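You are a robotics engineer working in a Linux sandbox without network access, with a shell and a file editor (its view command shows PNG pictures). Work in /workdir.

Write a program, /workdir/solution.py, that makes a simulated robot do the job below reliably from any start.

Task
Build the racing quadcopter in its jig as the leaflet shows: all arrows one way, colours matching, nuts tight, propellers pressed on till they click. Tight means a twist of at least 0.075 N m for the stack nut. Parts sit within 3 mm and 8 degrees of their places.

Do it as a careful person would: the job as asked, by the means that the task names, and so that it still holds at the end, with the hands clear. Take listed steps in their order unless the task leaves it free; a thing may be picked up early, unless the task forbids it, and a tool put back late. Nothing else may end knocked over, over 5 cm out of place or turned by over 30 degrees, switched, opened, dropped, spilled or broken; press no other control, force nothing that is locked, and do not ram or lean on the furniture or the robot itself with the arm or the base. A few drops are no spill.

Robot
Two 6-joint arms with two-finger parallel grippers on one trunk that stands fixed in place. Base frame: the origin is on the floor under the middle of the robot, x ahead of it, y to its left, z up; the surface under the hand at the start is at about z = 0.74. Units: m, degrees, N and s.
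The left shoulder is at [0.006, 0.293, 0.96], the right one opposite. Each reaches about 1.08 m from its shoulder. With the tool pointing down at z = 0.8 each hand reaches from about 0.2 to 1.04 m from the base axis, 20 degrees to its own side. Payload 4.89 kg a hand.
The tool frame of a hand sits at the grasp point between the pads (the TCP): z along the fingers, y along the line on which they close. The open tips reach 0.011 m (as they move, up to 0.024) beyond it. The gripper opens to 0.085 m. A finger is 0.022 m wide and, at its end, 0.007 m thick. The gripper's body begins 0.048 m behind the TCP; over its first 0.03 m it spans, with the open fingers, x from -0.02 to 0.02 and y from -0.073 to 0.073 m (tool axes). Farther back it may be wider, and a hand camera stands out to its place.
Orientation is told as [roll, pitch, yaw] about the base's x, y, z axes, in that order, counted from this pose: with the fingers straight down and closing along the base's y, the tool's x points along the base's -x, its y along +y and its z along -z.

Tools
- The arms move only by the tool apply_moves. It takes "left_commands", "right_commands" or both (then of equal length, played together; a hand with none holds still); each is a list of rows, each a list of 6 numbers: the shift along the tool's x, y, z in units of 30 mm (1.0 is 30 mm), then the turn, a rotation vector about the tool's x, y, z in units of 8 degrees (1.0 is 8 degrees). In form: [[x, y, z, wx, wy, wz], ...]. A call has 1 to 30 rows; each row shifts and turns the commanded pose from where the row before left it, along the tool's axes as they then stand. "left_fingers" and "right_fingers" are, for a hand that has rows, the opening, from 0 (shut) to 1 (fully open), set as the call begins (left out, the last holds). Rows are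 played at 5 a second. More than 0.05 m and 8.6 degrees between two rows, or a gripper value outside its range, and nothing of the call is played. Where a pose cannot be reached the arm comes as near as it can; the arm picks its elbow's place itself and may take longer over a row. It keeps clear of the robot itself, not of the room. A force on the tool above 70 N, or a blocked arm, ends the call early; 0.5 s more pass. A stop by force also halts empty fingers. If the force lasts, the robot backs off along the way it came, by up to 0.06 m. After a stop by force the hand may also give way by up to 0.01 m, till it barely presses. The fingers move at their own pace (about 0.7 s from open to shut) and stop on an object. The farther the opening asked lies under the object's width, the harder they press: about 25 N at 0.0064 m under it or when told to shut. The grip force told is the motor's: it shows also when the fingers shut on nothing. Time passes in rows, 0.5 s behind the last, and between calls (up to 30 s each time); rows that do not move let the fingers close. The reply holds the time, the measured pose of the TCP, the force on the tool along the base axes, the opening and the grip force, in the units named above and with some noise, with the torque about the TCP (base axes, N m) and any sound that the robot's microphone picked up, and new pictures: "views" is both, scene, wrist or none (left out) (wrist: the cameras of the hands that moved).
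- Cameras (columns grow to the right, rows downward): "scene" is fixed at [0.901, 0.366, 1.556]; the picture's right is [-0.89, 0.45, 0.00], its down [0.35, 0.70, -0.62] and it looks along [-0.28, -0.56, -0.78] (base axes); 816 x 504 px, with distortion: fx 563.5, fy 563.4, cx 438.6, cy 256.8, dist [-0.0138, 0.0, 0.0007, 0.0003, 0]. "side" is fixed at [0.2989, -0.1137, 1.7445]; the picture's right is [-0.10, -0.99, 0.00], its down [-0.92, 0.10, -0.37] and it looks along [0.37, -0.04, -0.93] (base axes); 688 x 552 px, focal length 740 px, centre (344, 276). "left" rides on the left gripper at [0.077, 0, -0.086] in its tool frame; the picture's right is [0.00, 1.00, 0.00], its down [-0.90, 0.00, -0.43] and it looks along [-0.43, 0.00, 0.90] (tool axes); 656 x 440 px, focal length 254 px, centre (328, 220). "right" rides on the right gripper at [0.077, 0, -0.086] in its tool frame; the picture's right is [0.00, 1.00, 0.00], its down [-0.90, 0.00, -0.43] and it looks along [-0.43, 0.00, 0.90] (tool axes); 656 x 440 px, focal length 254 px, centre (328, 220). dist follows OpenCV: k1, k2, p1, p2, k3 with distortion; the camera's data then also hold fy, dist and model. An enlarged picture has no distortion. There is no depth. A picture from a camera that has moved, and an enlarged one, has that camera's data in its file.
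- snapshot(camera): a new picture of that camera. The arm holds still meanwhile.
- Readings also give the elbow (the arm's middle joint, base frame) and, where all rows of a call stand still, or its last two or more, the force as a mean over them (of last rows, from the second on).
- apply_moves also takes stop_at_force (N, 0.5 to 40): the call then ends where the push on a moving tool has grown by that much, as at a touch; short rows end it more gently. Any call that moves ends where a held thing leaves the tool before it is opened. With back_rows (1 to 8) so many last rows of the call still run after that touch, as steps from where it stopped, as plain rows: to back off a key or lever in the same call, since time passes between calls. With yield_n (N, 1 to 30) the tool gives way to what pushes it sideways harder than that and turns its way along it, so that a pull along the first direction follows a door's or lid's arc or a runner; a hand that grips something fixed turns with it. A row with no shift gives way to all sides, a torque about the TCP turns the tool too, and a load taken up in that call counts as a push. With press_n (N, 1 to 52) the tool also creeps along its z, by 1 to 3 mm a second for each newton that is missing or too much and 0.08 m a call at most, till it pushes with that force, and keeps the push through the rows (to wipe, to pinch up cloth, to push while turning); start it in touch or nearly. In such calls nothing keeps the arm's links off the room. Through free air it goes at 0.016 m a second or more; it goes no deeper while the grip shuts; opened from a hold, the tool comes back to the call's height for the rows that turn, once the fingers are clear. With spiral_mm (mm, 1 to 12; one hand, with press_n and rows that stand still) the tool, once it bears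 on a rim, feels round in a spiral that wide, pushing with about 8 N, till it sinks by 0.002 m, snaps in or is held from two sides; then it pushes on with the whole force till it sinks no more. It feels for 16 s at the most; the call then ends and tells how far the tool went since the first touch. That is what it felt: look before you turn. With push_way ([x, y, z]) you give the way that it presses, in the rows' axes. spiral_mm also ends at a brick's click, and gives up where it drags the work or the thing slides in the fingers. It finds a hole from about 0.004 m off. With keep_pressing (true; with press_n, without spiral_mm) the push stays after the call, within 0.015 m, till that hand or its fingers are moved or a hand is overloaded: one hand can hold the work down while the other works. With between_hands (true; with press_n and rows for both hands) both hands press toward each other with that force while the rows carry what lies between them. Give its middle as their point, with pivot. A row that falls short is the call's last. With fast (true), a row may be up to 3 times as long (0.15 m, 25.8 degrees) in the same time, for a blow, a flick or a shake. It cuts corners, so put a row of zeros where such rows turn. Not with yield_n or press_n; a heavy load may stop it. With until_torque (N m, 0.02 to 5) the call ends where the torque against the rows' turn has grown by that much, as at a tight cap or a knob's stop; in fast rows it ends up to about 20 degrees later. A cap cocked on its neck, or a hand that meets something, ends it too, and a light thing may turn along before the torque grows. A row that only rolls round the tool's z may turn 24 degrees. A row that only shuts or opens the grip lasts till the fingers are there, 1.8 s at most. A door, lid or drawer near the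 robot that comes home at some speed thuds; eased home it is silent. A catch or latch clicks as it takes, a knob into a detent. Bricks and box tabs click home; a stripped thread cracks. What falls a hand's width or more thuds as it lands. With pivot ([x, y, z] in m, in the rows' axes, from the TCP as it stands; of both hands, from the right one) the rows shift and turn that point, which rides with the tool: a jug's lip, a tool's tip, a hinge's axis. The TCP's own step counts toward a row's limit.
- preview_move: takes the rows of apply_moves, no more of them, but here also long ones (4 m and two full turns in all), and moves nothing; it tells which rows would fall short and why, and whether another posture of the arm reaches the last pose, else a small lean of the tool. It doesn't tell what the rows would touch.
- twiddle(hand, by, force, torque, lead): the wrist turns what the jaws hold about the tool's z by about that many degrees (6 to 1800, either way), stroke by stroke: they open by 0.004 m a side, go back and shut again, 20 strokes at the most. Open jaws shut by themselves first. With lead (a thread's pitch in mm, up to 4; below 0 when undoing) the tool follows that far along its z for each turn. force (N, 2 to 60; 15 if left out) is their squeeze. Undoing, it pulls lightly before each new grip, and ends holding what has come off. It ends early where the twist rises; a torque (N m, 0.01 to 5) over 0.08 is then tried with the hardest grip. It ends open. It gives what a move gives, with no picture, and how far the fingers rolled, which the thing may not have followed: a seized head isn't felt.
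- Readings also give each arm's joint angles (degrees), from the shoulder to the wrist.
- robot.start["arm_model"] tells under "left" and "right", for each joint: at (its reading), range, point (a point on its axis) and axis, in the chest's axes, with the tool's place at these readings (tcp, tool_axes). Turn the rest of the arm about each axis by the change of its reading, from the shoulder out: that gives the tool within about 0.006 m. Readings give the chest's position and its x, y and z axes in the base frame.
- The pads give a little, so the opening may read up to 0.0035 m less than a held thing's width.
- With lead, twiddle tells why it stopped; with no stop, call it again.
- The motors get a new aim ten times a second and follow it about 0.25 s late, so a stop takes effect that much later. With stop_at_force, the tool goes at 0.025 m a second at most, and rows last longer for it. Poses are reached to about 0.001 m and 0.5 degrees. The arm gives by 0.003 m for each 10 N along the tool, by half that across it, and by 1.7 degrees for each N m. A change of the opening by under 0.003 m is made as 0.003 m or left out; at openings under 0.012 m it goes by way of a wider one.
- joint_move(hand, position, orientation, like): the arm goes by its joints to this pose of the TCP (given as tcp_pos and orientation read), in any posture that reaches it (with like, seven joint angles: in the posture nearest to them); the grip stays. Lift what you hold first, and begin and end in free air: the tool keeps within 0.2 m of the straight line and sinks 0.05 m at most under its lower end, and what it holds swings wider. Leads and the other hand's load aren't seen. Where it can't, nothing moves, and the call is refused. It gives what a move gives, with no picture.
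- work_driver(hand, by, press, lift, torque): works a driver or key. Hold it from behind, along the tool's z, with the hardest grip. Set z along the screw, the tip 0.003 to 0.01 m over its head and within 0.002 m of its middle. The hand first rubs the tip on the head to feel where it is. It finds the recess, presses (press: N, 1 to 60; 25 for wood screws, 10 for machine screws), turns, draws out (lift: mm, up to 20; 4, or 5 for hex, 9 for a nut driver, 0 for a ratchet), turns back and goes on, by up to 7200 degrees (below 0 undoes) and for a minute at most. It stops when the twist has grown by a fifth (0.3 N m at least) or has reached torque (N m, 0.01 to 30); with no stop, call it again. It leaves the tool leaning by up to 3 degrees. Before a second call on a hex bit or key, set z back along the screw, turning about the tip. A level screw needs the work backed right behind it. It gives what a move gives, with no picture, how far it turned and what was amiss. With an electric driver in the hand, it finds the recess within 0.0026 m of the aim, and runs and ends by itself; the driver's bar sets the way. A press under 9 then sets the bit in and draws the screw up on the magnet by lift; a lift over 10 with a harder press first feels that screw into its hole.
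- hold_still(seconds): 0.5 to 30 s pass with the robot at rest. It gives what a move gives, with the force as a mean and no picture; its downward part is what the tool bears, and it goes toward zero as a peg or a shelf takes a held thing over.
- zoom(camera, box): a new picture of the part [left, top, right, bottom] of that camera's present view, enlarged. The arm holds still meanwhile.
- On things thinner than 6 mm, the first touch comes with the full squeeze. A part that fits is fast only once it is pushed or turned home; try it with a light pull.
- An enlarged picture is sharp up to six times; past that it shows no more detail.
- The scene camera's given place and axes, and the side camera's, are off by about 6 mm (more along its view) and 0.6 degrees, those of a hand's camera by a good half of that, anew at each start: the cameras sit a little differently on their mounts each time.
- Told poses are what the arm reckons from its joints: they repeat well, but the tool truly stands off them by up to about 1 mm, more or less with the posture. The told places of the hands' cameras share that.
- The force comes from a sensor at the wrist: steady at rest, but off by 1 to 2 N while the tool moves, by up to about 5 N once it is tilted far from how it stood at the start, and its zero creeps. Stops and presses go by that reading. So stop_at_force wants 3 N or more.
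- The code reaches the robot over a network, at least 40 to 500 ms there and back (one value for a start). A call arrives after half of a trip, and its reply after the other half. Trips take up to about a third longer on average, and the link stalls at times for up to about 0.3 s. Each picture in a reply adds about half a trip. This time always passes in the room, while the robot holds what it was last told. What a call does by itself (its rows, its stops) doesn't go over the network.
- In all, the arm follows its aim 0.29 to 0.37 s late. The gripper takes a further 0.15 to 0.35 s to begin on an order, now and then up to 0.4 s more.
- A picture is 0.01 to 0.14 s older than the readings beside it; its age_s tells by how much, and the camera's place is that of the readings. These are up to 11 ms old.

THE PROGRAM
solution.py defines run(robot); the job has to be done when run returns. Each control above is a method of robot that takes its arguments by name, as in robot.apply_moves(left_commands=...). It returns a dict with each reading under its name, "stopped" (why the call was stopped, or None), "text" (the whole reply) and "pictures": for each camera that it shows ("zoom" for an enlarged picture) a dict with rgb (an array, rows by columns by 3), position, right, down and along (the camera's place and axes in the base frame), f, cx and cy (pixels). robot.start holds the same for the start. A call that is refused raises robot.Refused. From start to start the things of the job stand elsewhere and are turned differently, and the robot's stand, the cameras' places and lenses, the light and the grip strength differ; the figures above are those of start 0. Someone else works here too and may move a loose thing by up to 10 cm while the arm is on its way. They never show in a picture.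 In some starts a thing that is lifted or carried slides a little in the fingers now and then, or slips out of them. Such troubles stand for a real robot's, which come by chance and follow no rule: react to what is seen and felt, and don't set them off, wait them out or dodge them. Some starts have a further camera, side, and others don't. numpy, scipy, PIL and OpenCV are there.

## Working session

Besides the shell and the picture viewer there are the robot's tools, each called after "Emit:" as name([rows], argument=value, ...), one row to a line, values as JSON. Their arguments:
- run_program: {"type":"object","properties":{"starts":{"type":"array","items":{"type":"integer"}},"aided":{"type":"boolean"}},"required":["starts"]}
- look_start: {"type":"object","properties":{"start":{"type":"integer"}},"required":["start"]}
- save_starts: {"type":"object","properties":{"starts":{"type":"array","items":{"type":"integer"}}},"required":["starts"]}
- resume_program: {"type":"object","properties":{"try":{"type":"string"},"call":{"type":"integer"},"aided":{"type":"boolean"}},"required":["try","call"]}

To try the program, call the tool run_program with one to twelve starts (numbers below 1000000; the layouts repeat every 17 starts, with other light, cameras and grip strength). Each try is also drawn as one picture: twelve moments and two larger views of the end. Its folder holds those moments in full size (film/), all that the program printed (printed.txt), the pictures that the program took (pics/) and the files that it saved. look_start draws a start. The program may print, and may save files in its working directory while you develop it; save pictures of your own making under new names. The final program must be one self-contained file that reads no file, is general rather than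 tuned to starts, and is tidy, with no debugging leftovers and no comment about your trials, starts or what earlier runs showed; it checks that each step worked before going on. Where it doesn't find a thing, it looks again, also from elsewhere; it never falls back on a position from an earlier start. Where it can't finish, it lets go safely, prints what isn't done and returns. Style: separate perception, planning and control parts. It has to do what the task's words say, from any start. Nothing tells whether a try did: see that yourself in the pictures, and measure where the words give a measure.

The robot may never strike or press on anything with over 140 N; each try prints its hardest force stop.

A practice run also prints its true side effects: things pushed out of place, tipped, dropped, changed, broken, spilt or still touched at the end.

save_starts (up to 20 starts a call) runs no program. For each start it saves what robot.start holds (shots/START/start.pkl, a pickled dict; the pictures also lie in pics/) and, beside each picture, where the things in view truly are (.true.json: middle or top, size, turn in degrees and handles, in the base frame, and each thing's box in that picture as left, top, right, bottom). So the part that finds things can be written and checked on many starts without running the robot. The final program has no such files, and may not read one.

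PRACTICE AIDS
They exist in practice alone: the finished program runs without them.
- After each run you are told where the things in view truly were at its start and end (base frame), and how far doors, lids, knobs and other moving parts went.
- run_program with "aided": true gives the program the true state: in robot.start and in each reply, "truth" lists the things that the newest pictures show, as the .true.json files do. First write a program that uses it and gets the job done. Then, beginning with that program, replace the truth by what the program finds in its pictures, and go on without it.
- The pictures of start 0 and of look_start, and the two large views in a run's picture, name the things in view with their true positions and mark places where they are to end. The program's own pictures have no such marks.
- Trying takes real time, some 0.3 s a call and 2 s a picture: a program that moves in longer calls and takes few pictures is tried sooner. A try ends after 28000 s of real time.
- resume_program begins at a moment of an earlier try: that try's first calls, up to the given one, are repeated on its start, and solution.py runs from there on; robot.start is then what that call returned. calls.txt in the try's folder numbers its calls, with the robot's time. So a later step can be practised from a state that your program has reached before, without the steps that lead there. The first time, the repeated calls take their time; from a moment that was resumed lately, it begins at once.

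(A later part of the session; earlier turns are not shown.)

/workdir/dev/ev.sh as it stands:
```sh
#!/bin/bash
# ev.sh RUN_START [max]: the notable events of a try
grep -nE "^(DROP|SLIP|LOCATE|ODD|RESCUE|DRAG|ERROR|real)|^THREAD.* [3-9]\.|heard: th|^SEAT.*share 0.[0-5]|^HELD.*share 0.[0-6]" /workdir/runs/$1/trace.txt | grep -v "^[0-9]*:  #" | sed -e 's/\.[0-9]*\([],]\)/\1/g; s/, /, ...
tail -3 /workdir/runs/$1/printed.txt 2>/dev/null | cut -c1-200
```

```bash
cd /workdir; cat src/50_plan.py src/55_plan_stray.py
```

```text
# ======================================================================================
# Planning: the leaflet's steps, and where a hand looks, grasps and travels
# ======================================================================================

GRASP_GAP, RELEASE_GAP = 8.0, 6.0       # how much wider than a part the fingers open
WALL_GAP = 20.0
TRAVEL_MARGIN, TRAVEL_HEIGHT = 9.0, 36.0
FREE_VIEW = 9.0                         # the angle from the fingers' way that they hide least
# Ways to take a part that lies awkwardly: how poor each is, the hand's lean, and its offset.
GRASP_VARIANTS = sorted(
    (abs(lean) / 20.0 + np.abs(offset) @ [0.08, 0.3, 0.2], lean, offset)
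    for lean in (0, 10, -10, 20, -20, 30, -30, 40, -40)
    for offset in ((0, 0, 0), (6, 0, 0), (-6, 0, 0), (0, 2.5, 1.5), (0, -2.5, 1.5), (0, 0, 3)))

# A part's place, in the axes of the thing that carries it (an index into the seats, or None for
# the jig). Its underside has to come down from the height entry to get there.
Seat = namedtuple("Seat", "kind carrier frame entry")
# The hand's pose in a part's axes, and the turn about the upright at which the part is put down.
Grasp = namedtuple("Grasp", "frame turn")
# The arm that moves a loose part, its hand's pose in the part's axes, and the part's new pose.
Shift = namedtuple("Shift", "arm frame spot")


def leaflet_seats():
    """Every part's seat, in the order of the leaflet's steps."""
    def on_screws(kind, x, y, z, yaw=0.0):
        return Seat(kind, 0, pose(x, y, z, yaw), SCREW_TOP - z)

    arms = [("red", 45), ("blue", -45), ("red", -135), ("blue", 135)]
    crosswise = [SCREWS[index] for index in (0, 2, 1, 3)]
    return [Seat(BOTTOM_PLATE, None, pose(z=JIG_BED), 6.0),
            *(on_screws(MOTOR_ARM[colour], 0, 0, 2.9, yaw) for colour, yaw in arms),
            on_screws(SPEED_CONTROLLER, 0, 0, 8.2),
            *(on_screws(SLEEVE, x, y, 16.5) for x, y in SCREWS),
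            on_screws(FLIGHT_CONTROLLER, 0, 0, 28.7),
            on_screws(TOP_PLATE, 0, 0, 30.8),
            *(on_screws(NUT, x, y, 46.1) for x, y in crosswise),
            *(Seat(PROPELLER[colour], 1 + index, pose(MOTOR_AT, 0, MOTOR_TOP + 1.2, 90),
                   SHAFT_TOP - MOTOR_TOP - 1.2) for index, (colour, _) in enumerate(arms))]


def finished_model(seats, jig):
    """All parts as they will stand when the job is done."""
    things = []
    for seat in seats:
        carrier = jig if seat.carrier is None else things[seat.carrier]
        things.append(Thing(seat.kind, carrier.frame @ seat.frame, fixed=True))
    return things


def body_points(arm, frame, opening):
    return np.concatenate([apply(frame, hand_skin(round(opening))), arm.links(frame)])


def spacing(room, arm, frame, opening, without=None):
    """How well the hand fits in at this pose: the room to its sides (mm), or zero."""
    if not arm.reaches(frame, 12.0):
        return 0.0
    points = body_points(arm, frame, opening)
    if room.wall_gap(points) < WALL_GAP:
        return 0.0
    margins = itertools.takewhile(lambda margin: room.headroom(points, margin, without, 1.0) > 0.3,
                                  (1.2, 2.5, 4.0, 6.0))
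    return max(margins, default=0.0)


def route(room, arm, start, goal, points):
    """Poses from start to goal that lift the points, in the hand's axes, over what is between."""
    frames = [start, *arm.path(start, goal, 30.0)]
    lowest = []
    for frame in frames:
        body = np.concatenate([apply(frame, points), arm.links(frame)])
        lowest.append(frame[2, 3] + max(TRAVEL_MARGIN - room.headroom(body, TRAVEL_MARGIN),
                                        room.table + TRAVEL_HEIGHT - body[:, 2].min()))
    return [raised(frame, max(0.0, max(lowest[max(index - 1, 0):index + 2]) - frame[2, 3]))
            for index, frame in enumerate(frames)]


def eye_pose(eye, target, yaw):
    """The hand's pose with its camera at eye and the target in the free part of its picture."""
    ahead, _, down = apply(inverse(pose(*eye, yaw)), target)
    lean = FREE_VIEW - math.degrees(math.atan2(ahead, -down))
    return pose(*eye, yaw) @ leaning(lean) @ pose(*-CAMERA[:3, 3])


def is_open(room, arm, frame):
    """Whether the arm reaches this pose and has plenty of room there."""
    points = body_points(arm, frame, FULL_OPENING)
    return arm.reaches(frame, 12.0) and room.wall_gap(points) > 2 * WALL_GAP \
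        and room.headroom(points, 24.0) > 24.0


def viewpoint(room, arm, target, offset):
    """A pose with the camera looking at the target from as near the offset as there is room for."""
    eye = np.add(target, offset)
    home = np.array([520.0, 0.6 * arm.base[1], room.table + 450.0])
    frames = (eye_pose(eye + share * (home - eye), target, 0.0) for share in np.linspace(0, 1, 21))
    return next((frame for frame in frames if is_open(room, arm, frame)),
                eye_pose(home, target, 0.0))


def grasp_frame(grip, turn, lean=0.0, offset=(0.0, 0.0, 0.0)):
    height = max(grip.height, 11.0 * abs(math.sin(math.radians(lean))) + 1.0)
    return pose(grip.x, 0.0, height, turn) @ pose(*offset) @ leaning(lean) \
        @ pose(z=tip_depth(grip.width))


def plan_fitting(room, arm, thing, spot, place):
    """The best upright grasp with which a part can be taken from a spot and fitted, or None."""
    grip, symmetry = thing.kind.grip, thing.kind.symmetry
    takes, puts = {}, {}
    for turn in grip.turns:
        take, put = spot @ grasp_frame(grip, turn), place @ grasp_frame(grip, turn)
        view_distance = apart(put @ CAMERA, place)
        if view_distance < 135.0:
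            takes[turn] = (spacing(room, arm, take, grip.width + GRASP_GAP, thing), arm.roll(take))
            puts[turn] = (spacing(room, arm, put, grip.width + RELEASE_GAP, thing), arm.roll(put),
                          view_distance)
    options = [(math.log(takes[a][0] * puts[b][0]) - puts[b][2] / 150.0
                - (abs(takes[a][1] - puts[b][1]) + abs(puts[b][1])) / 600.0, a, b)
               for a in takes for b in puts
               if takes[a][0] and puts[b][0] and (not symmetry or (a - b) % symmetry == 0)]
    if not options:
        return None
    _, a, b = max(options)
    return Grasp(grasp_frame(grip, a), b - a)


def open_places(room, arm, near):
    """Places on the bare table within the arm's easy reach, the nearest to a point first."""
    clear = shrunk(room.seen & ~room.strange, 45) & room.among_things()
    places = room.places[::6, ::6][clear[::6, ::6]]
    for x, y in sorted(places, key=lambda place: np.hypot(*(place - near[:2]))):
        upright = pose(x, y, room.table + 30.0)
        if arm.spare(upright) > 30.0 and room.wall_gap(arm.links(upright)) > 2 * WALL_GAP:
            yield x, y


def free_spots(room, arm, thing):
    """Poses on the table at which a part would have room all round."""
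    for x, y in open_places(room, arm, thing.middle):
        for turn in (0, 45, -45, 90, -90) if thing.kind.symmetry else (0,):
            spot = pose(x, y, room.table, yaw_of(thing.frame) + turn) @ pose(-thing.kind.grip.x)
            if room.headroom(apply(spot, thing.kind.surface.points[:300]), 22.0, thing) > -0.5:
                yield spot


def any_grasps(room, arms, thing):
    """The ways to take a part at all, the best first: each an arm and its hand's pose."""
    grip = thing.kind.grip
    grasps = []
    for cost, lean, offset in GRASP_VARIANTS:
        if grasps and cost - math.log(6.0) > min(grasp[0] for grasp in grasps) + 0.3:
            break
        for arm in arms:
            for turn in grip.turns:
                frame = grasp_frame(grip, turn, lean, offset)
                room_there = spacing(room, arm, thing.frame @ frame, grip.width + GRASP_GAP, thing)
                if room_there:
                    grasps.append((cost + (arm is not arms[0]) * 0.6 - math.log(room_there)
                                   + abs(arm.roll(thing.frame @ frame)) / 400.0, arm, frame))
    return [grasp[1:] for grasp in sorted(grasps, key=lambda grasp: grasp[0])]


def plan_shift(room, fitter, thing, grasps, place):
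    """How to move a part, by one of the grasps, to a spot from which the fitter can fit it."""
    opening = thing.kind.grip.width + GRASP_GAP
    for spot in free_spots(room, fitter, thing) if grasps else ():
        if plan_fitting(room, fitter, thing, spot, place):
            for arm, frame in grasps[:6]:
                if spacing(room, arm, spot @ frame, opening, thing) >= 4.0:
                    return Shift(arm, frame, spot)
    return None
# ======================================================================================
# Planning: taking up a stray part, one that lies anyhow, and standing it on the table
# ======================================================================================

STEEPEST_PINCH = 62.0
SETTING_LEANS = np.array([leaning(lean) for lean in range(-76, 77, 4)])
SETTING_ROLLS = (0, 30, -30, 155, -155, 70, -70, 110, -110)
# How far the finger tips pass the middle of a hold, and the pads stand aside; and how poor each is.
PINCH_DEPTHS = ((8.0, 0.0), (5.0, 0.15), (3.0, 0.45), (1.0, 1.3))
PINCH_ASIDES = ((0.0, 0.0), (4.5, 0.2), (-4.5, 0.2), (7.5, 0.5), (-7.5, 0.5))
PINCH_CANTS = (0, 12, -12, 24, -24)     # of the pads against a small part, which they then square
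LEVEL_WAYS = [size * pose(yaw=turn)[:3, 0] for turn in range(0, 360, 15) for size in (12, 24, 38)]
# The spots of the shut finger tips that may rest on a stray, each with the hand's lean.
DRAG_RESTS = [(x, y, lean) for x, lean in ((0, 0), (7, 0), (-7, 0), (11, 20), (-11, -20))
              for y in (0.0, 3.5, -3.5)]

# The hand's pose, the stray's pose in the shut hand's axes, the width between the pads, how wide
# they open before, and the hand's poses on its way out.
Pinch = namedtuple("Pinch", "hand held width opening way_out")


def slant(frames):
    """How far a part in these poses is from standing upright."""
    return np.degrees(np.arccos(np.clip(frames[..., 2, 2], -1, 1)))


def lowest(points):
    """How low points in a hand's axes come, for each of the hand's leans."""
    return (SETTING_LEANS[:, 2, :3] @ points.T).min(1)


def pinch_options(thing):
    """The pinches of a stray that come from above, the best first. Each is how poor it is, its
    width, the hand's pose in the stray's axes, and that pose once the pads have squared it."""
    options = []
    for hold, lean in itertools.product(thing.kind.holds, range(-180, 180, 10)):
        turned = hold.frame @ leaning(lean)
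        cants = [(hold.frame @ nudge([0, 0, 0, cant, 0, 0]) @ leaning(lean), abs(cant) / 12.0)
                 for cant in (PINCH_CANTS if hold.width < 20.0 else [0])]
        cants = [(frame, poor + (tilt_of(thing.frame @ frame) / 50.0) ** 2) for frame, poor in cants
                 if tilt_of(thing.frame @ frame) < STEEPEST_PINCH]
        if not cants:
            continue
        hand_low = lowest(hand_skin(round(hold.width))) - 1.5
        part_low = lowest(apply(inverse(turned), thing.kind.surface.points[:500]))
        left, roll = slant(SETTING_LEANS @ inverse(turned)), abs((thing.frame @ turned)[2, 1])
        off_middle = 0.02 * np.hypot(*(hold.frame[:2, 3] - [thing.kind.grip.x, 0.0]))
        for (beyond, shallow), (aside, askew) in itertools.product(PINCH_DEPTHS, PINCH_ASIDES):
            offset = pose(aside, 0.0, tip_depth(hold.width) - beyond)
            hand_clear = SETTING_LEANS[:, 2, :3] @ offset[:3, 3] + hand_low > part_low
            if hand_clear.any():
                cost = max(left[hand_clear].min() - 8.0, 0.0) / 14.0 + roll + off_middle
                options += [(cost + shallow + askew + poor, hold.width, frame @ offset,
                             turned @ offset) for frame, poor in cants]
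    return sorted(options, key=lambda option: option[0])


def drawn_back(hand, distance):
    """A hand's pose drawn back along its pads, as steeply upward as that can be."""
    return hand @ pose(*distance * unit(hand[2, :3] * [1.0, 0.0, 1.0]))


def is_among(hand, others):
    return any(np.abs(step_of(inverse(other) @ hand)).max() < 12.0 for other in others)


def exits(room, thing):
    """The ways to bring a part out from under what overhangs it, the best first.

    Each is a row of shifts, a little up and then level; an empty one if it lies in the open."""
    points = apply(thing.frame, thing.kind.surface.points[:600])
    if room.overhang(points) < -1.0:
        return [[]]
    least, options = min(room.clearance(points).min(), 0.0) - 1.0, []
    for way, rise in itertools.product([np.zeros(3), *LEVEL_WAYS], (3.0, 10.0, 20.0)):
        up, left = np.array([0.0, 0.0, rise]), room.overhang(points + way + [0.0, 0.0, rise - 3.0])
        shifts = [*np.linspace(up / 3, up, 3), *np.linspace(up + way / 6, up + way, 6)]
        if left < 1.2 and all(room.clearance(points + shift).min() > least for shift in shifts):
            options.append((10.0 * max(left, -3.0) + np.linalg.norm(way) + rise, shifts))
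    return [shifts for _, shifts in sorted(options, key=lambda option: option[0])[:20]]


def plan_exit(room, arm, hand, width, ways):
    """The hand's poses along the first of a part's exits that has room for the hand, or None."""
    rows = ([pose(*shift) @ hand for shift in shifts] for shifts in ways)
    return next((row for row in rows if all(spacing(room, arm, at, width) for at in row)), None)


def plan_pinch(room, arm, thing, spurned):
    """The best way to take a stray, or None. It keeps away from the spurned poses of the hand."""
    def passes_part(frames, opening):
        points = hand_skin(round(opening))
        return all(thing.kind.shape(apply(frame, points)).min() > 0.8 for frame in frames)

    best, least, ways_out = None, np.inf, exits(room, thing)
    for cost, width, frame, squared in pinch_options(thing) if ways_out else ():
        if cost > least:
            break
        hand = thing.frame @ frame
        if apply(hand, hand_skin(round(width)))[:, 2].min() < room.table + 0.8 \
                or not spacing(room, arm, hand, width + 6.0) or is_among(hand, spurned) \
                or not passes_part([squared], width + 4.0):
            continue
        way_in = [drawn_back(hand, distance) for distance in (0.0, 12.0, 28.0)]
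        for gap, narrow in ((16.0, 0.0), (10.0, 0.3), (6.0, 0.9)):
            opening = width + gap
            if cost + narrow < least and passes_part(inverse(thing.frame) @ way_in, opening):
                rooms = [spacing(room, arm, frame, opening) for frame in way_in]
                total = cost + narrow + math.log(6.0 / rooms[0]) if all(rooms) else np.inf
                way_out = plan_exit(room, arm, hand, width, ways_out) if total < least else None
                if way_out is not None:
                    best, least = Pinch(hand, inverse(squared), width, opening, way_out), total
    return best


def plan_setting(room, arm, thing, pinch):
    """The hand's pose in which a pinched stray meets the free table, as upright as can be."""
    points = apply(pinch.held, thing.kind.surface.points)
    middle = (points.min(0) + points.max(0)) / 2
    lifts, left = -lowest(points), slant(SETTING_LEANS @ pinch.held)
    possible = np.flatnonzero(lifts + lowest(hand_skin(round(pinch.width))) > 1.0)
    size = np.linalg.norm(points - middle, axis=1).max()
    for clearing in (size + 45.0, size + 20.0, size, 0.6 * size):
        places = (place for place in open_places(room, arm, thing.middle)
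                  if room.headroom(clearing * spiral(150) + [*place, room.table], 9.0) > -0.5)
        places = list(itertools.islice(places, 0, 100, 10))
        for index in possible[np.argsort(left[possible])]:
            turned = pose(*-apply(SETTING_LEANS[index], middle)[:2]) @ SETTING_LEANS[index]
            for (x, y), roll in itertools.product(places, SETTING_ROLLS):
                yaw = arm.heading(pose(x, y)) + roll
                hand = pose(x, y, room.table + lifts[index], yaw) @ turned
                if spacing(room, arm, hand, pinch.opening) >= 4.0 \
                        and room.headroom(apply(hand, points), 9.0) > -0.5:
                    return hand
    return None


def drag_ways(room, points):
    """The level shifts that nothing bars to a stray's points, the one to the most room first."""
    def cramp(way):
        free = room.clearance(points + way + [0.0, 0.0, 12.0]).clip(max=14.0).mean()
        return 0.3 * max(room.overhang(points + way), 0.0) - free

    least = min(room.clearance(points).min(), 0.0) - 1.0
    return sorted((way for way in LEVEL_WAYS
                   if all(room.clearance(points + share * way).min() > least
                          for share in np.linspace(0.1, 1.0, 7))), key=cramp)


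def plan_drag(room, arm, thing, spurned):
    """Where shut fingers can rest on a stray, and the shift that drags it out; or None."""
    points = apply(thing.frame, thing.kind.surface.points)
    tops = points[np.argsort(0.3 * np.hypot(*(points - thing.middle)[:, :2].T) - points[:, 2])]
    heading = arm.heading(thing.frame)
    hands = [pose(*top, heading + roll) @ leaning(lean) @ pose(-x, -y, tip_depth(0.0))
             for top in tops[[0, 8, 20, 45, 90]] for x, y, lean in DRAG_RESTS
             for roll in range(-150, 151, 15)]
    hands = [hand for hand in hands if not is_among(hand, spurned)
             and spacing(room, arm, raised(hand, -1.5), 0.0)
             and thing.kind.shape(apply(inverse(thing.frame) @ hand, hand_skin(0))).min() > -1.0]
    for way in drag_ways(room, points[:500])[:24]:
        for least in (2.5, 1.2):
            for hand in hands:
                if all(spacing(room, arm, pose(*share * way) @ raised(hand, -1.5), 0.0) >= least
                       for share in np.linspace(0.0, 1.0, 6)):
                    return hand, way
    return None
```

```bash
cd /workdir; sleep 560; wc -l /tmp/d1.txt /tmp/d2.txt
```

```text
   56 /tmp/d1.txt
   56 /tmp/d2.txt
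  112 total
```

```bash
cd /workdir; sleep 500; wc -l /tmp/d1.txt /tmp/d2.txt; pgrep -f t_cases | wc -l; cat > /tmp/cmp.py <<'E'
import re
def rd(f):
    d={}
    for l in open(f):
        m=re.match(r'(\S+) (\d+) (.*?) jig (OK|--) ?(.*)',l)
        if m: d[m[1],m[2]]=(m[3],m[4],m[5].strip())
    return d
a,b=rd('/tmp/d1.txt'),rd('/tmp/d2.txt'); same=0
for k in a:
    if k not in b: continue
    s=[float((re.findall(r' s ([\d.]+)',x[k][2]) or [0])[0]) for x in (a,b)]
    if a[k][1]==b[k][1] and (a[k][1]=='--' or abs(s[0]-s[1])<.03): same+=1; continue
    print(*k,a[k][0],'|',a[k][1],a[k][2][:42],s[0],'|',b[k][1],b[k][2][:42],s[1])
print(same,'same')
E
python3 /tmp/cmp.py
```

```text
  103 /tmp/d1.txt
  104 /tmp/d2.txt
  207 total
2
start71 2 speed controll | OK [779, -219, 746, -100, 2, 10] tilt 11 edge 0.97 | -- [663, -181, 773, -85, 14, 176] tilt 177 ed 0.73
start71 4 spacer sleeve | OK [653, -193, 791, 75, -111, 135] tilt 176 e 0.91 | -- [653, -194, 768, -88, 92, -21] tilt 95 edg 1.0
start71 8 spacer sleeve | OK [654, -193, 790, -36, -172, 42] tilt 178 e 0.94 | -- [652, -202, 765, 166, -41, 5] tilt 42 edge 1.0
start71 10 spacer sleeve | OK [552, -54, 751, 55, -163, 68] tilt 177 edg 0.92 | -- [640, -192, 786, -103, 102, -53] tilt 116  0.59
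start60 28 stack nut | OK [676, -202, 750, -100, -5, 2] tilt 6 edges 0.92 | OK [677, -201, 750, -96, -1, -1] tilt 2 edges 0.97
start75 15 stack nut | OK [671, -193, 757, 81, 63, -69] tilt 94 edge 0.91 | OK [671, -193, 758, 84, 62, -68] tilt 93 edge 0.87
start77 2 red motor arm | OK [663, -280, 821, 121, -23, -14] tilt 28 ed 0.75 | -- [662, -279, 824, 122, -24, -17] tilt 30 ed 0.69
start77 10 spacer sleeve | OK [621, -280, 750, 128, 3, 6] tilt 7 edges 0 0.79 | OK [621, -281, 749, -74, -1, 5] tilt 6 edges  0.87
95 same
```

```bash
cd /workdir; grep start78 /tmp/d1.txt /tmp/d2.txt | cut -c1-170; sleep 120; python3 /tmp/cmp.py | tail -6
```

```text
/tmp/d1.txt:start78 0 blue motor arm jig OK [666, -119, 769, -103, 9, -0] tilt 10 edges 0.41 filled 0.96 before 0.17 s 0.83 21s
/tmp/d2.txt:start78 0 blue motor arm jig OK [666, -119, 769, -103, 9, -0] tilt 10 edges 0.41 filled 0.84 before 0.18 s 0.84 22s
/tmp/d2.txt:start78 2 blue motor arm jig OK [565, -288, 748, 29, -1, -0] tilt 1 edges 0.32 filled 0.65 before 0.08 s 0.84 22s
start77 2 red motor arm | OK [663, -280, 821, 121, -23, -14] tilt 28 ed 0.75 | -- [662, -279, 824, 122, -24, -17] tilt 30 ed 0.69
start77 10 spacer sleeve | OK [621, -280, 750, 128, 3, 6] tilt 7 edges 0 0.79 | OK [621, -281, 749, -74, -1, 5] tilt 6 edges  0.87
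start78 4 speed controll | -- [717, -200, 774, 127, -97, -146] tilt 176  0.48 | OK [716, -193, 789, -112, -52, 14] tilt 55 ed 0.77
start78 5 speed controll | -- [716, -196, 779, -5, 146, -36] tilt 151 ed 0.54 | OK [717, -194, 789, -111, -53, 12] tilt 55 ed 0.8
start78 13 speed controll | -- [715, -191, 800, -52, 125, -32] tilt 130 e 0.57 | OK [716, -194, 789, -111, -53, 12] tilt 55 ed 0.8
99 same
```

```bash
cd /workdir; pkill -f t_cases; python3 dev/build.py dev/trace.py dev/x_cases.py; python3 -c "import ast;ast.parse(open('solution.py').read())"
```

```text
built 2747 lines
```

Emit:
run_program(starts=[100,101,102,103,104,105,106,107])

```text
start 100: the program ran to its end; ended at 1230 s after 581 calls; force stops 0; side effects: none; picture: runs/032_start100/film.png
truly, at the start (base frame, m): bottom plate middle [0.859, -0.057, 0.766], turned -117.0 degrees; motor arm middle [0.755, -0.029, 0.755], turned 86.0 degrees; spacer sleeve middle [0.521, -0.125, 0.746], turned 28.0 degrees; motor arm middle [0.693, 0.072, 0.755], turned -85.0 degrees; spacer sleeve middle [0.471, -0.143, 0.746], turned 174.0 degrees; motor arm middle [0.877, 0.083, 0.755], turned 163.0 degrees; spacer sleeve middle [0.639, 0.085, 0.746], turned 139.0 degrees; motor arm middle [0.474, 0.089, 0.755], turned 116.0 degrees; spacer sleeve middle [0.456, -0.09, 0.746], turned -3.0 degrees; speed controller middle [0.772, -0.477, 0.744], turned 126.0 degrees; flight controller middle [0.804, -0.325, 0.746], turned -106.0 degrees; top plate middle [0.612, -0.39, 0.747], turned 90.0 degrees; push-on propeller middle [0.696, -0.377, 0.746], turned -172.0 degrees; stack nut middle [0.426, -0.232, 0.746], turned -109.0 degrees; push-on propeller middle [0.463, -0.523, 0.746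], turned -17.0 degrees; stack nut middle [0.785, -0.146, 0.746], turned -147.0 degrees
truly, at the end (base frame, m): bottom plate middle [0.664, -0.184, 0.788], turned -103.0 degrees; motor arm middle [0.699, -0.235, 0.78], turned -58.0 degrees; spacer sleeve middle [0.681, -0.206, 0.784], turned -90.0 degrees; motor arm middle [0.718, -0.147, 0.78], turned 32.0 degrees; spacer sleeve middle [0.641, -0.196, 0.784], turned 162.0 degrees; motor arm middle [0.631, -0.128, 0.78], turned 122.0 degrees; spacer sleeve middle [0.639, 0.085, 0.746], turned 139.0 degrees; motor arm middle [0.611, -0.215, 0.78], turned -148.0 degrees; spacer sleeve middle [0.502, -0.156, 0.746], turned 147.0 degrees; speed controller middle [0.665, -0.181, 0.774], turned -103.0 degrees; flight controller middle [0.804, -0.325, 0.746], turned -106.0 degrees; top plate middle [0.612, -0.39, 0.747], turned 90.0 degrees; push-on propeller middle [0.696, -0.377, 0.746], turned -172.0 degrees; stack nut middle [0.426, -0.232, 0.746], turned -109.0 degrees; push-on propeller middle [0.463, -0.523, 0.746], turned -17.0 degrees; stack nut middle [0.785, -0.146, 0.746], turned -147.0 degrees
Stopped by Trouble('a spacer sleeve was not found'). Not fitted: spacer sleeve, spacer sleeve, flight controller, top plate, stack nut, stack nut, stack nut, stack nut, red propeller, blue propeller, red propeller, blue propeller.

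start 101: the program ran to its end; ended at 1765 s after 690 calls; force stops 0; side effects: none; picture: runs/032_start101/film.png
truly, at the start (base frame, m): bottom plate middle [0.6, -0.007, 0.766], turned 1.0 degrees; motor arm middle [0.632, 0.199, 0.755], turned -170.0 degrees; spacer sleeve middle [0.509, 0.011, 0.746], turned 56.0 degrees; motor arm middle [0.652, 0.096, 0.755], turned -56.0 degrees; spacer sleeve middle [0.514, -0.135, 0.746], turned 132.0 degrees; motor arm middle [0.968, 0.114, 0.755], turned 29.0 degrees; spacer sleeve middle [0.788, -0.166, 0.746], turned 175.0 degrees; motor arm middle [0.774, 0.172, 0.755], turned 105.0 degrees; spacer sleeve middle [0.826, 0.137, 0.746], turned 8.0 degrees; speed controller middle [0.856, -0.517, 0.744], turned 115.0 degrees; flight controller middle [0.79, -0.295, 0.746], turned -101.0 degrees; top plate middle [0.695, -0.489, 0.747], turned -81.0 degrees; push-on propeller middle [0.588, -0.499, 0.746], turned 134.0 degrees; stack nut middle [0.746, -0.405, 0.746], turned 69.0 degrees; push-on propeller middle [0.409, -0.291, 0.746], turned 38.0 degrees; stack nut middle [0.656, -0.347, 0.746], turned 176.0 degrees
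truly, at the end (base frame, m): bottom plate middle [0.664, -0.184, 0.788], turned -101.0 degrees; motor arm middle [0.698, -0.235, 0.78], turned -59.0 degrees; spacer sleeve middle [0.649, -0.159, 0.784], turned 45.0 degrees; motor arm middle [0.611, -0.215, 0.78], turned -149.0 degrees; spacer sleeve middle [0.641, -0.198, 0.784], turned 120.0 degrees; motor arm middle [0.63, -0.128, 0.78], turned 122.0 degrees; spacer sleeve middle [0.68, -0.205, 0.784], turned -137.0 degrees; motor arm middle [0.718, -0.148, 0.78], turned 32.0 degrees; spacer sleeve middle [0.688, -0.166, 0.784], turned -4.0 degrees; speed controller middle [0.664, -0.182, 0.774], turned -101.0 degrees; flight controller middle [0.664, -0.182, 0.796], turned -101.0 degrees; top plate middle [0.664, -0.182, 0.799], turned -101.0 degrees; push-on propeller middle [0.605, -0.089, 0.795], turned 122.0 degrees; stack nut middle [0.641, -0.197, 0.814], turned 88.0 degrees; push-on propeller middle [0.571, -0.24, 0.795], turned 32.0 degrees; stack nut middle [0.68, -0.205, 0.814], turned -160.0 degrees

start 102: the program ran to its end; ended at 1500 s after 607 calls; force stops 0; side effects: none; picture: runs/032_start102/film.png
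truly, at the start (base frame, m): bottom plate middle [0.818, -0.085, 0.766], turned -101.0 degrees; motor arm middle [0.456, -0.094, 0.755], turned 73.0 degrees; spacer sleeve middle [0.622, 0.19, 0.746], turned -41.0 degrees; motor arm middle [0.688, 0.129, 0.755], turned -86.0 degrees; spacer sleeve middle [0.783, -0.298, 0.746], turned 159.0 degrees; motor arm middle [0.815, 0.016, 0.755], turned 11.0 degrees; spacer sleeve middle [0.721, -0.066, 0.746], turned -89.0 degrees; motor arm middle [0.613, -0.024, 0.755], turned -8.0 degrees; spacer sleeve middle [0.803, 0.102, 0.746], turned -28.0 degrees; speed controller middle [0.745, -0.362, 0.744], turned -91.0 degrees; flight controller middle [0.788, -0.449, 0.746], turned -178.0 degrees; top plate middle [0.493, -0.365, 0.747], turned 21.0 degrees; push-on propeller middle [0.617, -0.438, 0.746], turned 162.0 degrees; stack nut middle [0.688, -0.591, 0.746], turned -9.0 degrees; push-on propeller middle [0.532, -0.556, 0.746], turned 167.0 degrees; stack nut middle [0.543, -0.186, 0.746], turned -10.0 degrees
truly, at the end (base frame, m): bottom plate middle [0.664, -0.184, 0.788], turned -102.0 degrees; motor arm middle [0.699, -0.235, 0.78], turned -58.0 degrees; spacer sleeve middle [0.688, -0.166, 0.784], turned -67.0 degrees; motor arm middle [0.718, -0.148, 0.78], turned 32.0 degrees; spacer sleeve middle [0.641, -0.197, 0.784], turned 162.0 degrees; motor arm middle [0.63, -0.128, 0.78], turned 122.0 degrees; spacer sleeve middle [0.68, -0.205, 0.784], turned -116.0 degrees; motor arm middle [0.611, -0.216, 0.78], turned -148.0 degrees; spacer sleeve middle [0.649, -0.158, 0.784], turned -39.0 degrees; speed controller middle [0.665, -0.182, 0.774], turned -102.0 degrees; flight controller middle [0.665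, -0.182, 0.796], turned -102.0 degrees; top plate middle [0.665, -0.182, 0.799], turned -102.0 degrees; push-on propeller middle [0.723, -0.275, 0.795], turned 121.0 degrees; stack nut middle [0.688, -0.166, 0.814], turned 28.0 degrees; push-on propeller middle [0.757, -0.123, 0.795], turned -147.0 degrees; stack nut middle [0.68, -0.205, 0.814], turned 14.0 degrees

start 103: the program ran to its end; ended at 1554 s after 647 calls; force stops 0; side effects: none; picture: runs/032_start103/film.png
truly, at the start (base frame, m): bottom plate middle [0.884, -0.106, 0.766], turned -96.0 degrees; motor arm middle [0.564, 0.095, 0.755], turned -77.0 degrees; spacer sleeve middle [0.659, 0.242, 0.746], turned 144.0 degrees; motor arm middle [0.849, 0.163, 0.755], turned -174.0 degrees; spacer sleeve middle [0.634, -0.007, 0.746], turned -85.0 degrees; motor arm middle [0.935, 0.064, 0.755], turned -64.0 degrees; spacer sleeve middle [0.701, 0.027, 0.746], turned -37.0 degrees; motor arm middle [0.802, -0.022, 0.755], turned -70.0 degrees; spacer sleeve middle [0.639, -0.037, 0.746], turned 122.0 degrees; speed controller middle [0.878, -0.219, 0.744], turned -103.0 degrees; flight controller middle [0.573, -0.286, 0.746], turned -39.0 degrees; top plate middle [0.787, -0.434, 0.747], turned 79.0 degrees; push-on propeller middle [0.81, -0.322, 0.746], turned -59.0 degrees; stack nut middle [0.565, -0.142, 0.746], turned -52.0 degrees; push-on propeller middle [0.495, -0.429, 0.746], turned -172.0 degrees; stack nut middle [0.693, -0.319, 0.746], turned -59.0 degrees
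truly, at the end (base frame, m): bottom plate middle [0.714, -0.184, 0.788], turned -102.0 degrees; motor arm middle [0.749, -0.235, 0.78], turned -58.0 degrees; spacer sleeve middle [0.738, -0.167, 0.784], turned 117.0 degrees; motor arm middle [0.768, -0.147, 0.78], turned 33.0 degrees; spacer sleeve middle [0.691, -0.197, 0.784], turned -96.0 degrees; motor arm middle [0.68, -0.128, 0.78], turned 122.0 degrees; spacer sleeve middle [0.7, -0.158, 0.784], turned -48.0 degrees; motor arm middle [0.661, -0.216, 0.78], turned -147.0 degrees; spacer sleeve middle [0.73, -0.206, 0.784], turned 95.0 degrees; speed controller middle [0.715, -0.181, 0.774], turned -103.0 degrees; flight controller middle [0.715, -0.181, 0.796], turned -103.0 degrees; top plate middle [0.715, -0.181, 0.799], turned -102.0 degrees; push-on propeller middle [0.655, -0.088, 0.795], turned -58.0 degrees; stack nut middle [0.699, -0.158, 0.814], turned -42.0 degrees; push-on propeller middle [0.622, -0.241, 0.795], turned -147.0 degrees; stack nut middle [0.73, -0.205, 0.814], turned -53.0 degrees

start 104: the program ran to its end; ended at 1595 s after 639 calls; force stops 0; side effects: none; picture: runs/032_start104/film.png
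truly, at the start (base frame, m): bottom plate middle [0.847, -0.11, 0.766], turned -101.0 degrees; motor arm middle [0.569, -0.056, 0.755], turned -103.0 degrees; spacer sleeve middle [0.807, -0.011, 0.746], turned -11.0 degrees; motor arm middle [0.685, 0.094, 0.755], turned 35.0 degrees; spacer sleeve middle [0.53, 0.052, 0.746], turned -74.0 degrees; motor arm middle [1.009, 0.05, 0.755], turned 136.0 degrees; spacer sleeve middle [0.486, -0.018, 0.746], turned -140.0 degrees; motor arm middle [0.841, 0.115, 0.755], turned 89.0 degrees; spacer sleeve middle [0.736, -0.062, 0.746], turned 164.0 degrees; speed controller middle [0.81, -0.236, 0.744], turned -122.0 degrees; flight controller middle [0.777, -0.334, 0.746], turned -75.0 degrees; top plate middle [0.629, -0.314, 0.747], turned 17.0 degrees; push-on propeller middle [0.797, -0.476, 0.746], turned -176.0 degrees; stack nut middle [0.382, -0.303, 0.746], turned 122.0 degrees; push-on propeller middle [0.471, -0.295, 0.746], turned -130.0 degrees; stack nut middle [0.58, -0.458, 0.746], turned 176.0 degrees
truly, at the end (base frame, m): bottom plate middle [0.664, -0.184, 0.788], turned -103.0 degrees; motor arm middle [0.698, -0.236, 0.78], turned -58.0 degrees; spacer sleeve middle [0.64, -0.197, 0.784], turned -26.0 degrees; motor arm middle [0.611, -0.215, 0.78], turned -148.0 degrees; spacer sleeve middle [0.688, -0.166, 0.784], turned -102.0 degrees; motor arm middle [0.63, -0.128, 0.78], turned 122.0 degrees; spacer sleeve middle [0.65, -0.158, 0.784], turned -153.0 degrees; motor arm middle [0.718, -0.148, 0.78], turned 33.0 degrees; spacer sleeve middle [0.679, -0.205, 0.784], turned 135.0 degrees; speed controller middle [0.665, -0.181, 0.774], turned -103.0 degrees; flight controller middle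 [0.664, -0.181, 0.796], turned -103.0 degrees; top plate middle [0.664, -0.182, 0.799], turned -103.0 degrees; push-on propeller middle [0.723, -0.275, 0.795], turned 122.0 degrees; stack nut middle [0.64, -0.197, 0.814], turned 146.0 degrees; push-on propeller middle [0.572, -0.24, 0.795], turned -148.0 degrees; stack nut middle [0.649, -0.158, 0.814], turned -146.0 degrees

start 105: the program ran to its end; ended at 1697 s after 633 calls; force stops 0; side effects: none; picture: runs/032_start105/film.png
truly, at the start (base frame, m): bottom plate middle [0.623, 0.028, 0.766], turned -83.0 degrees; motor arm middle [0.558, 0.289, 0.755], turned -124.0 degrees; spacer sleeve middle [0.52, -0.138, 0.746], turned 152.0 degrees; motor arm middle [0.715, 0.027, 0.755], turned -93.0 degrees; spacer sleeve middle [0.719, 0.189, 0.746], turned -95.0 degrees; motor arm middle [1.003, 0.085, 0.755], turned -179.0 degrees; spacer sleeve middle [0.808, -0.115, 0.746], turned 179.0 degrees; motor arm middle [0.796, 0.07, 0.755], turned 92.0 degrees; spacer sleeve middle [0.553, -0.058, 0.746], turned -105.0 degrees; speed controller middle [0.79, -0.212, 0.744], turned -99.0 degrees; flight controller middle [0.685, -0.337, 0.746], turned -162.0 degrees; top plate middle [0.78, -0.38, 0.747], turned -91.0 degrees; push-on propeller middle [0.363, -0.295, 0.746], turned -159.0 degrees; stack nut middle [0.467, -0.144, 0.746], turned 67.0 degrees; push-on propeller middle [0.752, -0.545, 0.746], turned -131.0 degrees; stack nut middle [0.75, -0.32, 0.746], turned -169.0 degrees
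truly, at the end (base frame, m): bottom plate middle [0.664, -0.184, 0.788], turned -102.0 degrees; motor arm middle [0.698, -0.235, 0.78], turned -58.0 degrees; spacer sleeve middle [0.68, -0.205, 0.784], turned 139.0 degrees; motor arm middle [0.611, -0.216, 0.78], turned -148.0 degrees; spacer sleeve middle [0.688, -0.167, 0.784], turned -123.0 degrees; motor arm middle [0.63, -0.128, 0.78], turned 122.0 degrees; spacer sleeve middle [0.641, -0.197, 0.784], turned 152.0 degrees; motor arm middle [0.718, -0.148, 0.78], turned 32.0 degrees; spacer sleeve middle [0.649, -0.159, 0.784], turned -117.0 degrees; speed controller middle [0.664, -0.182, 0.774], turned -101.0 degrees; flight controller middle [0.664, -0.182, 0.796], turned -102.0 degrees; top plate middle [0.664, -0.182, 0.799], turned -101.0 degrees; push-on propeller middle [0.723, -0.275, 0.795], turned 121.0 degrees; stack nut middle [0.649, -0.158, 0.814], turned 55.0 degrees; push-on propeller middle [0.757, -0.123, 0.795], turned -148.0 degrees; stack nut middle [0.68, -0.205, 0.814], turned -136.0 degrees

start 106: the program ran to its end; ended at 1643 s after 666 calls; force stops 0; side effects: none; picture: runs/032_start106/film.png
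truly, at the start (base frame, m): bottom plate middle [0.812, -0.058, 0.766], turned -89.0 degrees; motor arm middle [0.893, 0.092, 0.755], turned 144.0 degrees; spacer sleeve middle [0.798, -0.226, 0.746], turned 19.0 degrees; motor arm middle [0.604, 0.072, 0.755], turned 91.0 degrees; spacer sleeve middle [0.697, 0.095, 0.746], turned 160.0 degrees; motor arm middle [0.441, 0.036, 0.755], turned 111.0 degrees; spacer sleeve middle [0.757, -0.257, 0.746], turned 15.0 degrees; motor arm middle [0.787, 0.113, 0.755], turned 76.0 degrees; spacer sleeve middle [0.684, 0.233, 0.746], turned -80.0 degrees; speed controller middle [0.774, -0.585, 0.744], turned 116.0 degrees; flight controller middle [0.685, -0.376, 0.746], turned -83.0 degrees; top plate middle [0.783, -0.339, 0.747], turned -107.0 degrees; push-on propeller middle [0.638, -0.297, 0.746], turned 74.0 degrees; stack nut middle [0.737, -0.013, 0.746], turned -19.0 degrees; push-on propeller middle [0.45, -0.166, 0.746], turned -12.0 degrees; stack nut middle [0.766, -0.225, 0.746], turned -167.0 degrees
truly, at the end (base frame, m): bottom plate middle [0.664, -0.183, 0.788], turned -103.0 degrees; motor arm middle [0.631, -0.128, 0.78], turned 121.0 degrees; spacer sleeve middle [0.679, -0.204, 0.784], turned 21.0 degrees; motor arm middle [0.61, -0.215, 0.78], turned -148.0 degrees; spacer sleeve middle [0.641, -0.196, 0.784], turned 132.0 degrees; motor arm middle [0.698, -0.235, 0.78], turned -59.0 degrees; spacer sleeve middle [0.688, -0.165, 0.784], turned 17.0 degrees; motor arm middle [0.718, -0.148, 0.78], turned 31.0 degrees; spacer sleeve middle [0.649, -0.157, 0.784], turned -107.0 degrees; speed controller middle [0.665, -0.18, 0.774], turned -102.0 degrees; flight controller middle [0.664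, -0.181, 0.796], turned -102.0 degrees; top plate middle [0.664, -0.181, 0.799], turned -103.0 degrees; push-on propeller middle [0.607, -0.088, 0.795], turned 122.0 degrees; stack nut middle [0.679, -0.205, 0.814], turned -28.0 degrees; push-on propeller middle [0.571, -0.24, 0.795], turned 32.0 degrees; stack nut middle [0.688, -0.166, 0.814], turned -164.0 degrees

start 107: the program ran to its end; ended at 1665 s after 620 calls; force stops 0; side effects: none; picture: runs/032_start107/film.png
truly, at the start (base frame, m): bottom plate middle [0.882, -0.218, 0.766], turned -109.0 degrees; motor arm middle [0.745, 0.101, 0.755], turned 11.0 degrees; spacer sleeve middle [0.789, -0.029, 0.746], turned -163.0 degrees; motor arm middle [0.518, -0.078, 0.755], turned 173.0 degrees; spacer sleeve middle [0.522, -0.353, 0.746], turned 123.0 degrees; motor arm middle [0.929, -0.044, 0.755], turned -48.0 degrees; spacer sleeve middle [0.588, -0.262, 0.746], turned 91.0 degrees; motor arm middle [0.691, -0.111, 0.755], turned 162.0 degrees; spacer sleeve middle [0.595, -0.146, 0.746], turned -133.0 degrees; speed controller middle [0.88, -0.333, 0.744], turned -114.0 degrees; flight controller middle [0.824, -0.442, 0.746], turned -95.0 degrees; top plate middle [0.547, -0.44, 0.747], turned -17.0 degrees; push-on propeller middle [0.633, -0.584, 0.746], turned -3.0 degrees; stack nut middle [0.554, -0.246, 0.746], turned 171.0 degrees; push-on propeller middle [0.485, -0.59, 0.746], turned 31.0 degrees; stack nut middle [0.711, -0.392, 0.746], turned 139.0 degrees
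truly, at the end (base frame, m): bottom plate middle [0.714, -0.283, 0.788], turned -101.0 degrees; motor arm middle [0.748, -0.335, 0.78], turned -59.0 degrees; spacer sleeve middle [0.738, -0.266, 0.784], turned -172.0 degrees; motor arm middle [0.768, -0.248, 0.78], turned 31.0 degrees; spacer sleeve middle [0.698, -0.258, 0.784], turned 142.0 degrees; motor arm middle [0.681, -0.228, 0.78], turned 122.0 degrees; spacer sleeve middle [0.73, -0.305, 0.784], turned 95.0 degrees; motor arm middle [0.661, -0.316, 0.78], turned -148.0 degrees; spacer sleeve middle [0.691, -0.297, 0.784], turned -144.0 degrees; speed controller middle [0.714, -0.281, 0.774], turned -101.0 degrees; flight controller middle [0.714, -0.281, 0.796], turned -101.0 degrees; top plate middle [0.714, -0.281, 0.799], turned -101.0 degrees; push-on propeller middle [0.656, -0.188, 0.795], turned 122.0 degrees; stack nut middle [0.73, -0.305, 0.814], turned 161.0 degrees; push-on propeller middle [0.621, -0.34, 0.795], turned 32.0 degrees; stack nut middle [0.738, -0.265, 0.814], turned 159.0 degrees
```

```bash
cd /workdir; for s in 100 101 102 103 104 105 106 107; do echo "== $s"; dev/ev.sh 032_start$s 22 | cut -c1-190; done
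```

```text
== 100
335:LOCATE spacer sleeve [557,-74,741,151,-1,2] tilt 3 e 0.20 f 0.53 b 0.00 s 0.72
337:RESCUE spacer sleeve right [555,-73,767,1,-1,-7] [520,-66,765,24,1,-3] 6 cant 0 out 0
357:LOCATE spacer sleeve [527,-66,738,-132,-2,1] tilt 3 e 0.14 f 0.57 b 0.00 s 0.69
365:LOCATE spacer sleeve [519,-68,752,40,28,171] tilt 174 e 0.22 f 0.20 b 0.00 s 0.84
380:LOCATE spacer sleeve [526,-65,750,-153,165,-65] tilt 178 e 0.19 f 0.55 b 0.00 s 0.71
388:LOCATE spacer sleeve [519,-68,753,-69,43,163] tilt 169 e 0.17 f 0.17 b 0.00 s 0.79
390:RESCUE spacer sleeve right [520,-68,767,159,0,-0] [521,-66,765,24,0,0] 10 cant 0 out 0
410:LOCATE spacer sleeve [521,-68,750,97,134,-116] tilt 178 e 0.13 f 0.57 b 0.00 s 0.68
418:LOCATE spacer sleeve [515,-70,752,-23,175,14] tilt 177 e 0.22 f 0.20 b 0.00 s 0.94
433:LOCATE spacer sleeve [521,-68,738,163,-0,0] tilt 1 e 0.20 f 0.57 b 0.00 s 0.72
515:LOCATE spacer sleeve [646,-159,779,-11,-0,4] tilt 4 e 0.28 f -0.13 b 0.48 s 0.82
517:RESCUE spacer sleeve right [645,-161,805,-146,5,-4] [503,-156,765,15,0,0] 10 cant 0 out 0
537:LOCATE spacer sleeve [504,-158,738,-109,-1,0] tilt 1 e 0.20 f 0.54 b 0.00 s 0.72
545:LOCATE spacer sleeve [646,-159,786,65,-128,100] tilt 163 e 0.07 f -0.66 b 0.66 s 0.66
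547:LOCATE spacer sleeve [646,-159,786,65,-128,100] tilt 163 e 0.07 f -0.66 b 0.66 s 0.66
552:ODD spacer sleeve [[502,-158],[288,-91],[318,124],[318,78]]
560:LOCATE spacer sleeve [504,-158,750,173,140,-109] tilt 178 e 0.16 f 0.51 b 0.00 s 0.70
568:LOCATE spacer sleeve [274,-131,766,52,-105,34] tilt 111 e -0.29 f 0.51 b 0.00 s 0.43
576:LOCATE spacer sleeve [334,121,752,-119,100,-25] tilt 104 e -0.55 f 0.78 b 0.00 s 0.18
611:ODD spacer sleeve [[275,295]]
619:LOCATE spacer sleeve [333,271,744,53,-2,88] tilt 89 e -0.20 f 0.38 b 0.00 s 0.33
627:LOCATE spacer sleeve [647,-159,781,99,-114,0] tilt 115 e 0.12 f -0.67 b 0.68 s 0.72
Stopped by Trouble('a spacer sleeve was not found'). Not fitted: spacer sleeve, spacer sleeve, flight controller, top plate, stack nut, stack nut, stack nut, stack nut, red propeller, blue p
== 101
250:SLIP red motor arm [688,-143,798,77,-0,-0]
258:LOCATE red motor arm [704,-89,738,49,0,-0] tilt 0 e 0.48 f 0.74 b 0.01 s 0.88
355:SLIP speed controller [854,-517,807,114,0,-0]
360:ODD speed controller [[857,-519]]
368:LOCATE speed controller [855,-518,740,117,-0,0] tilt 1 e 0.58 f 1.26 b 0.00 s 0.98
882:real 2708
== 102
783:real 2489
== 103
442:LOCATE spacer sleeve [738,-165,790,103,-170,51] tilt 178 e 0.44 f -0.07 b 0.26 s 0.95
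837:real 2487
== 104
811:real 2554
== 105
820:real 2602
== 106
849:real 2563
== 107
401:LOCATE spacer sleeve [698,-256,779,-133,0,-0] tilt 0 e 0.44 f 0.02 b 0.46 s 0.96
798:real 2487
```

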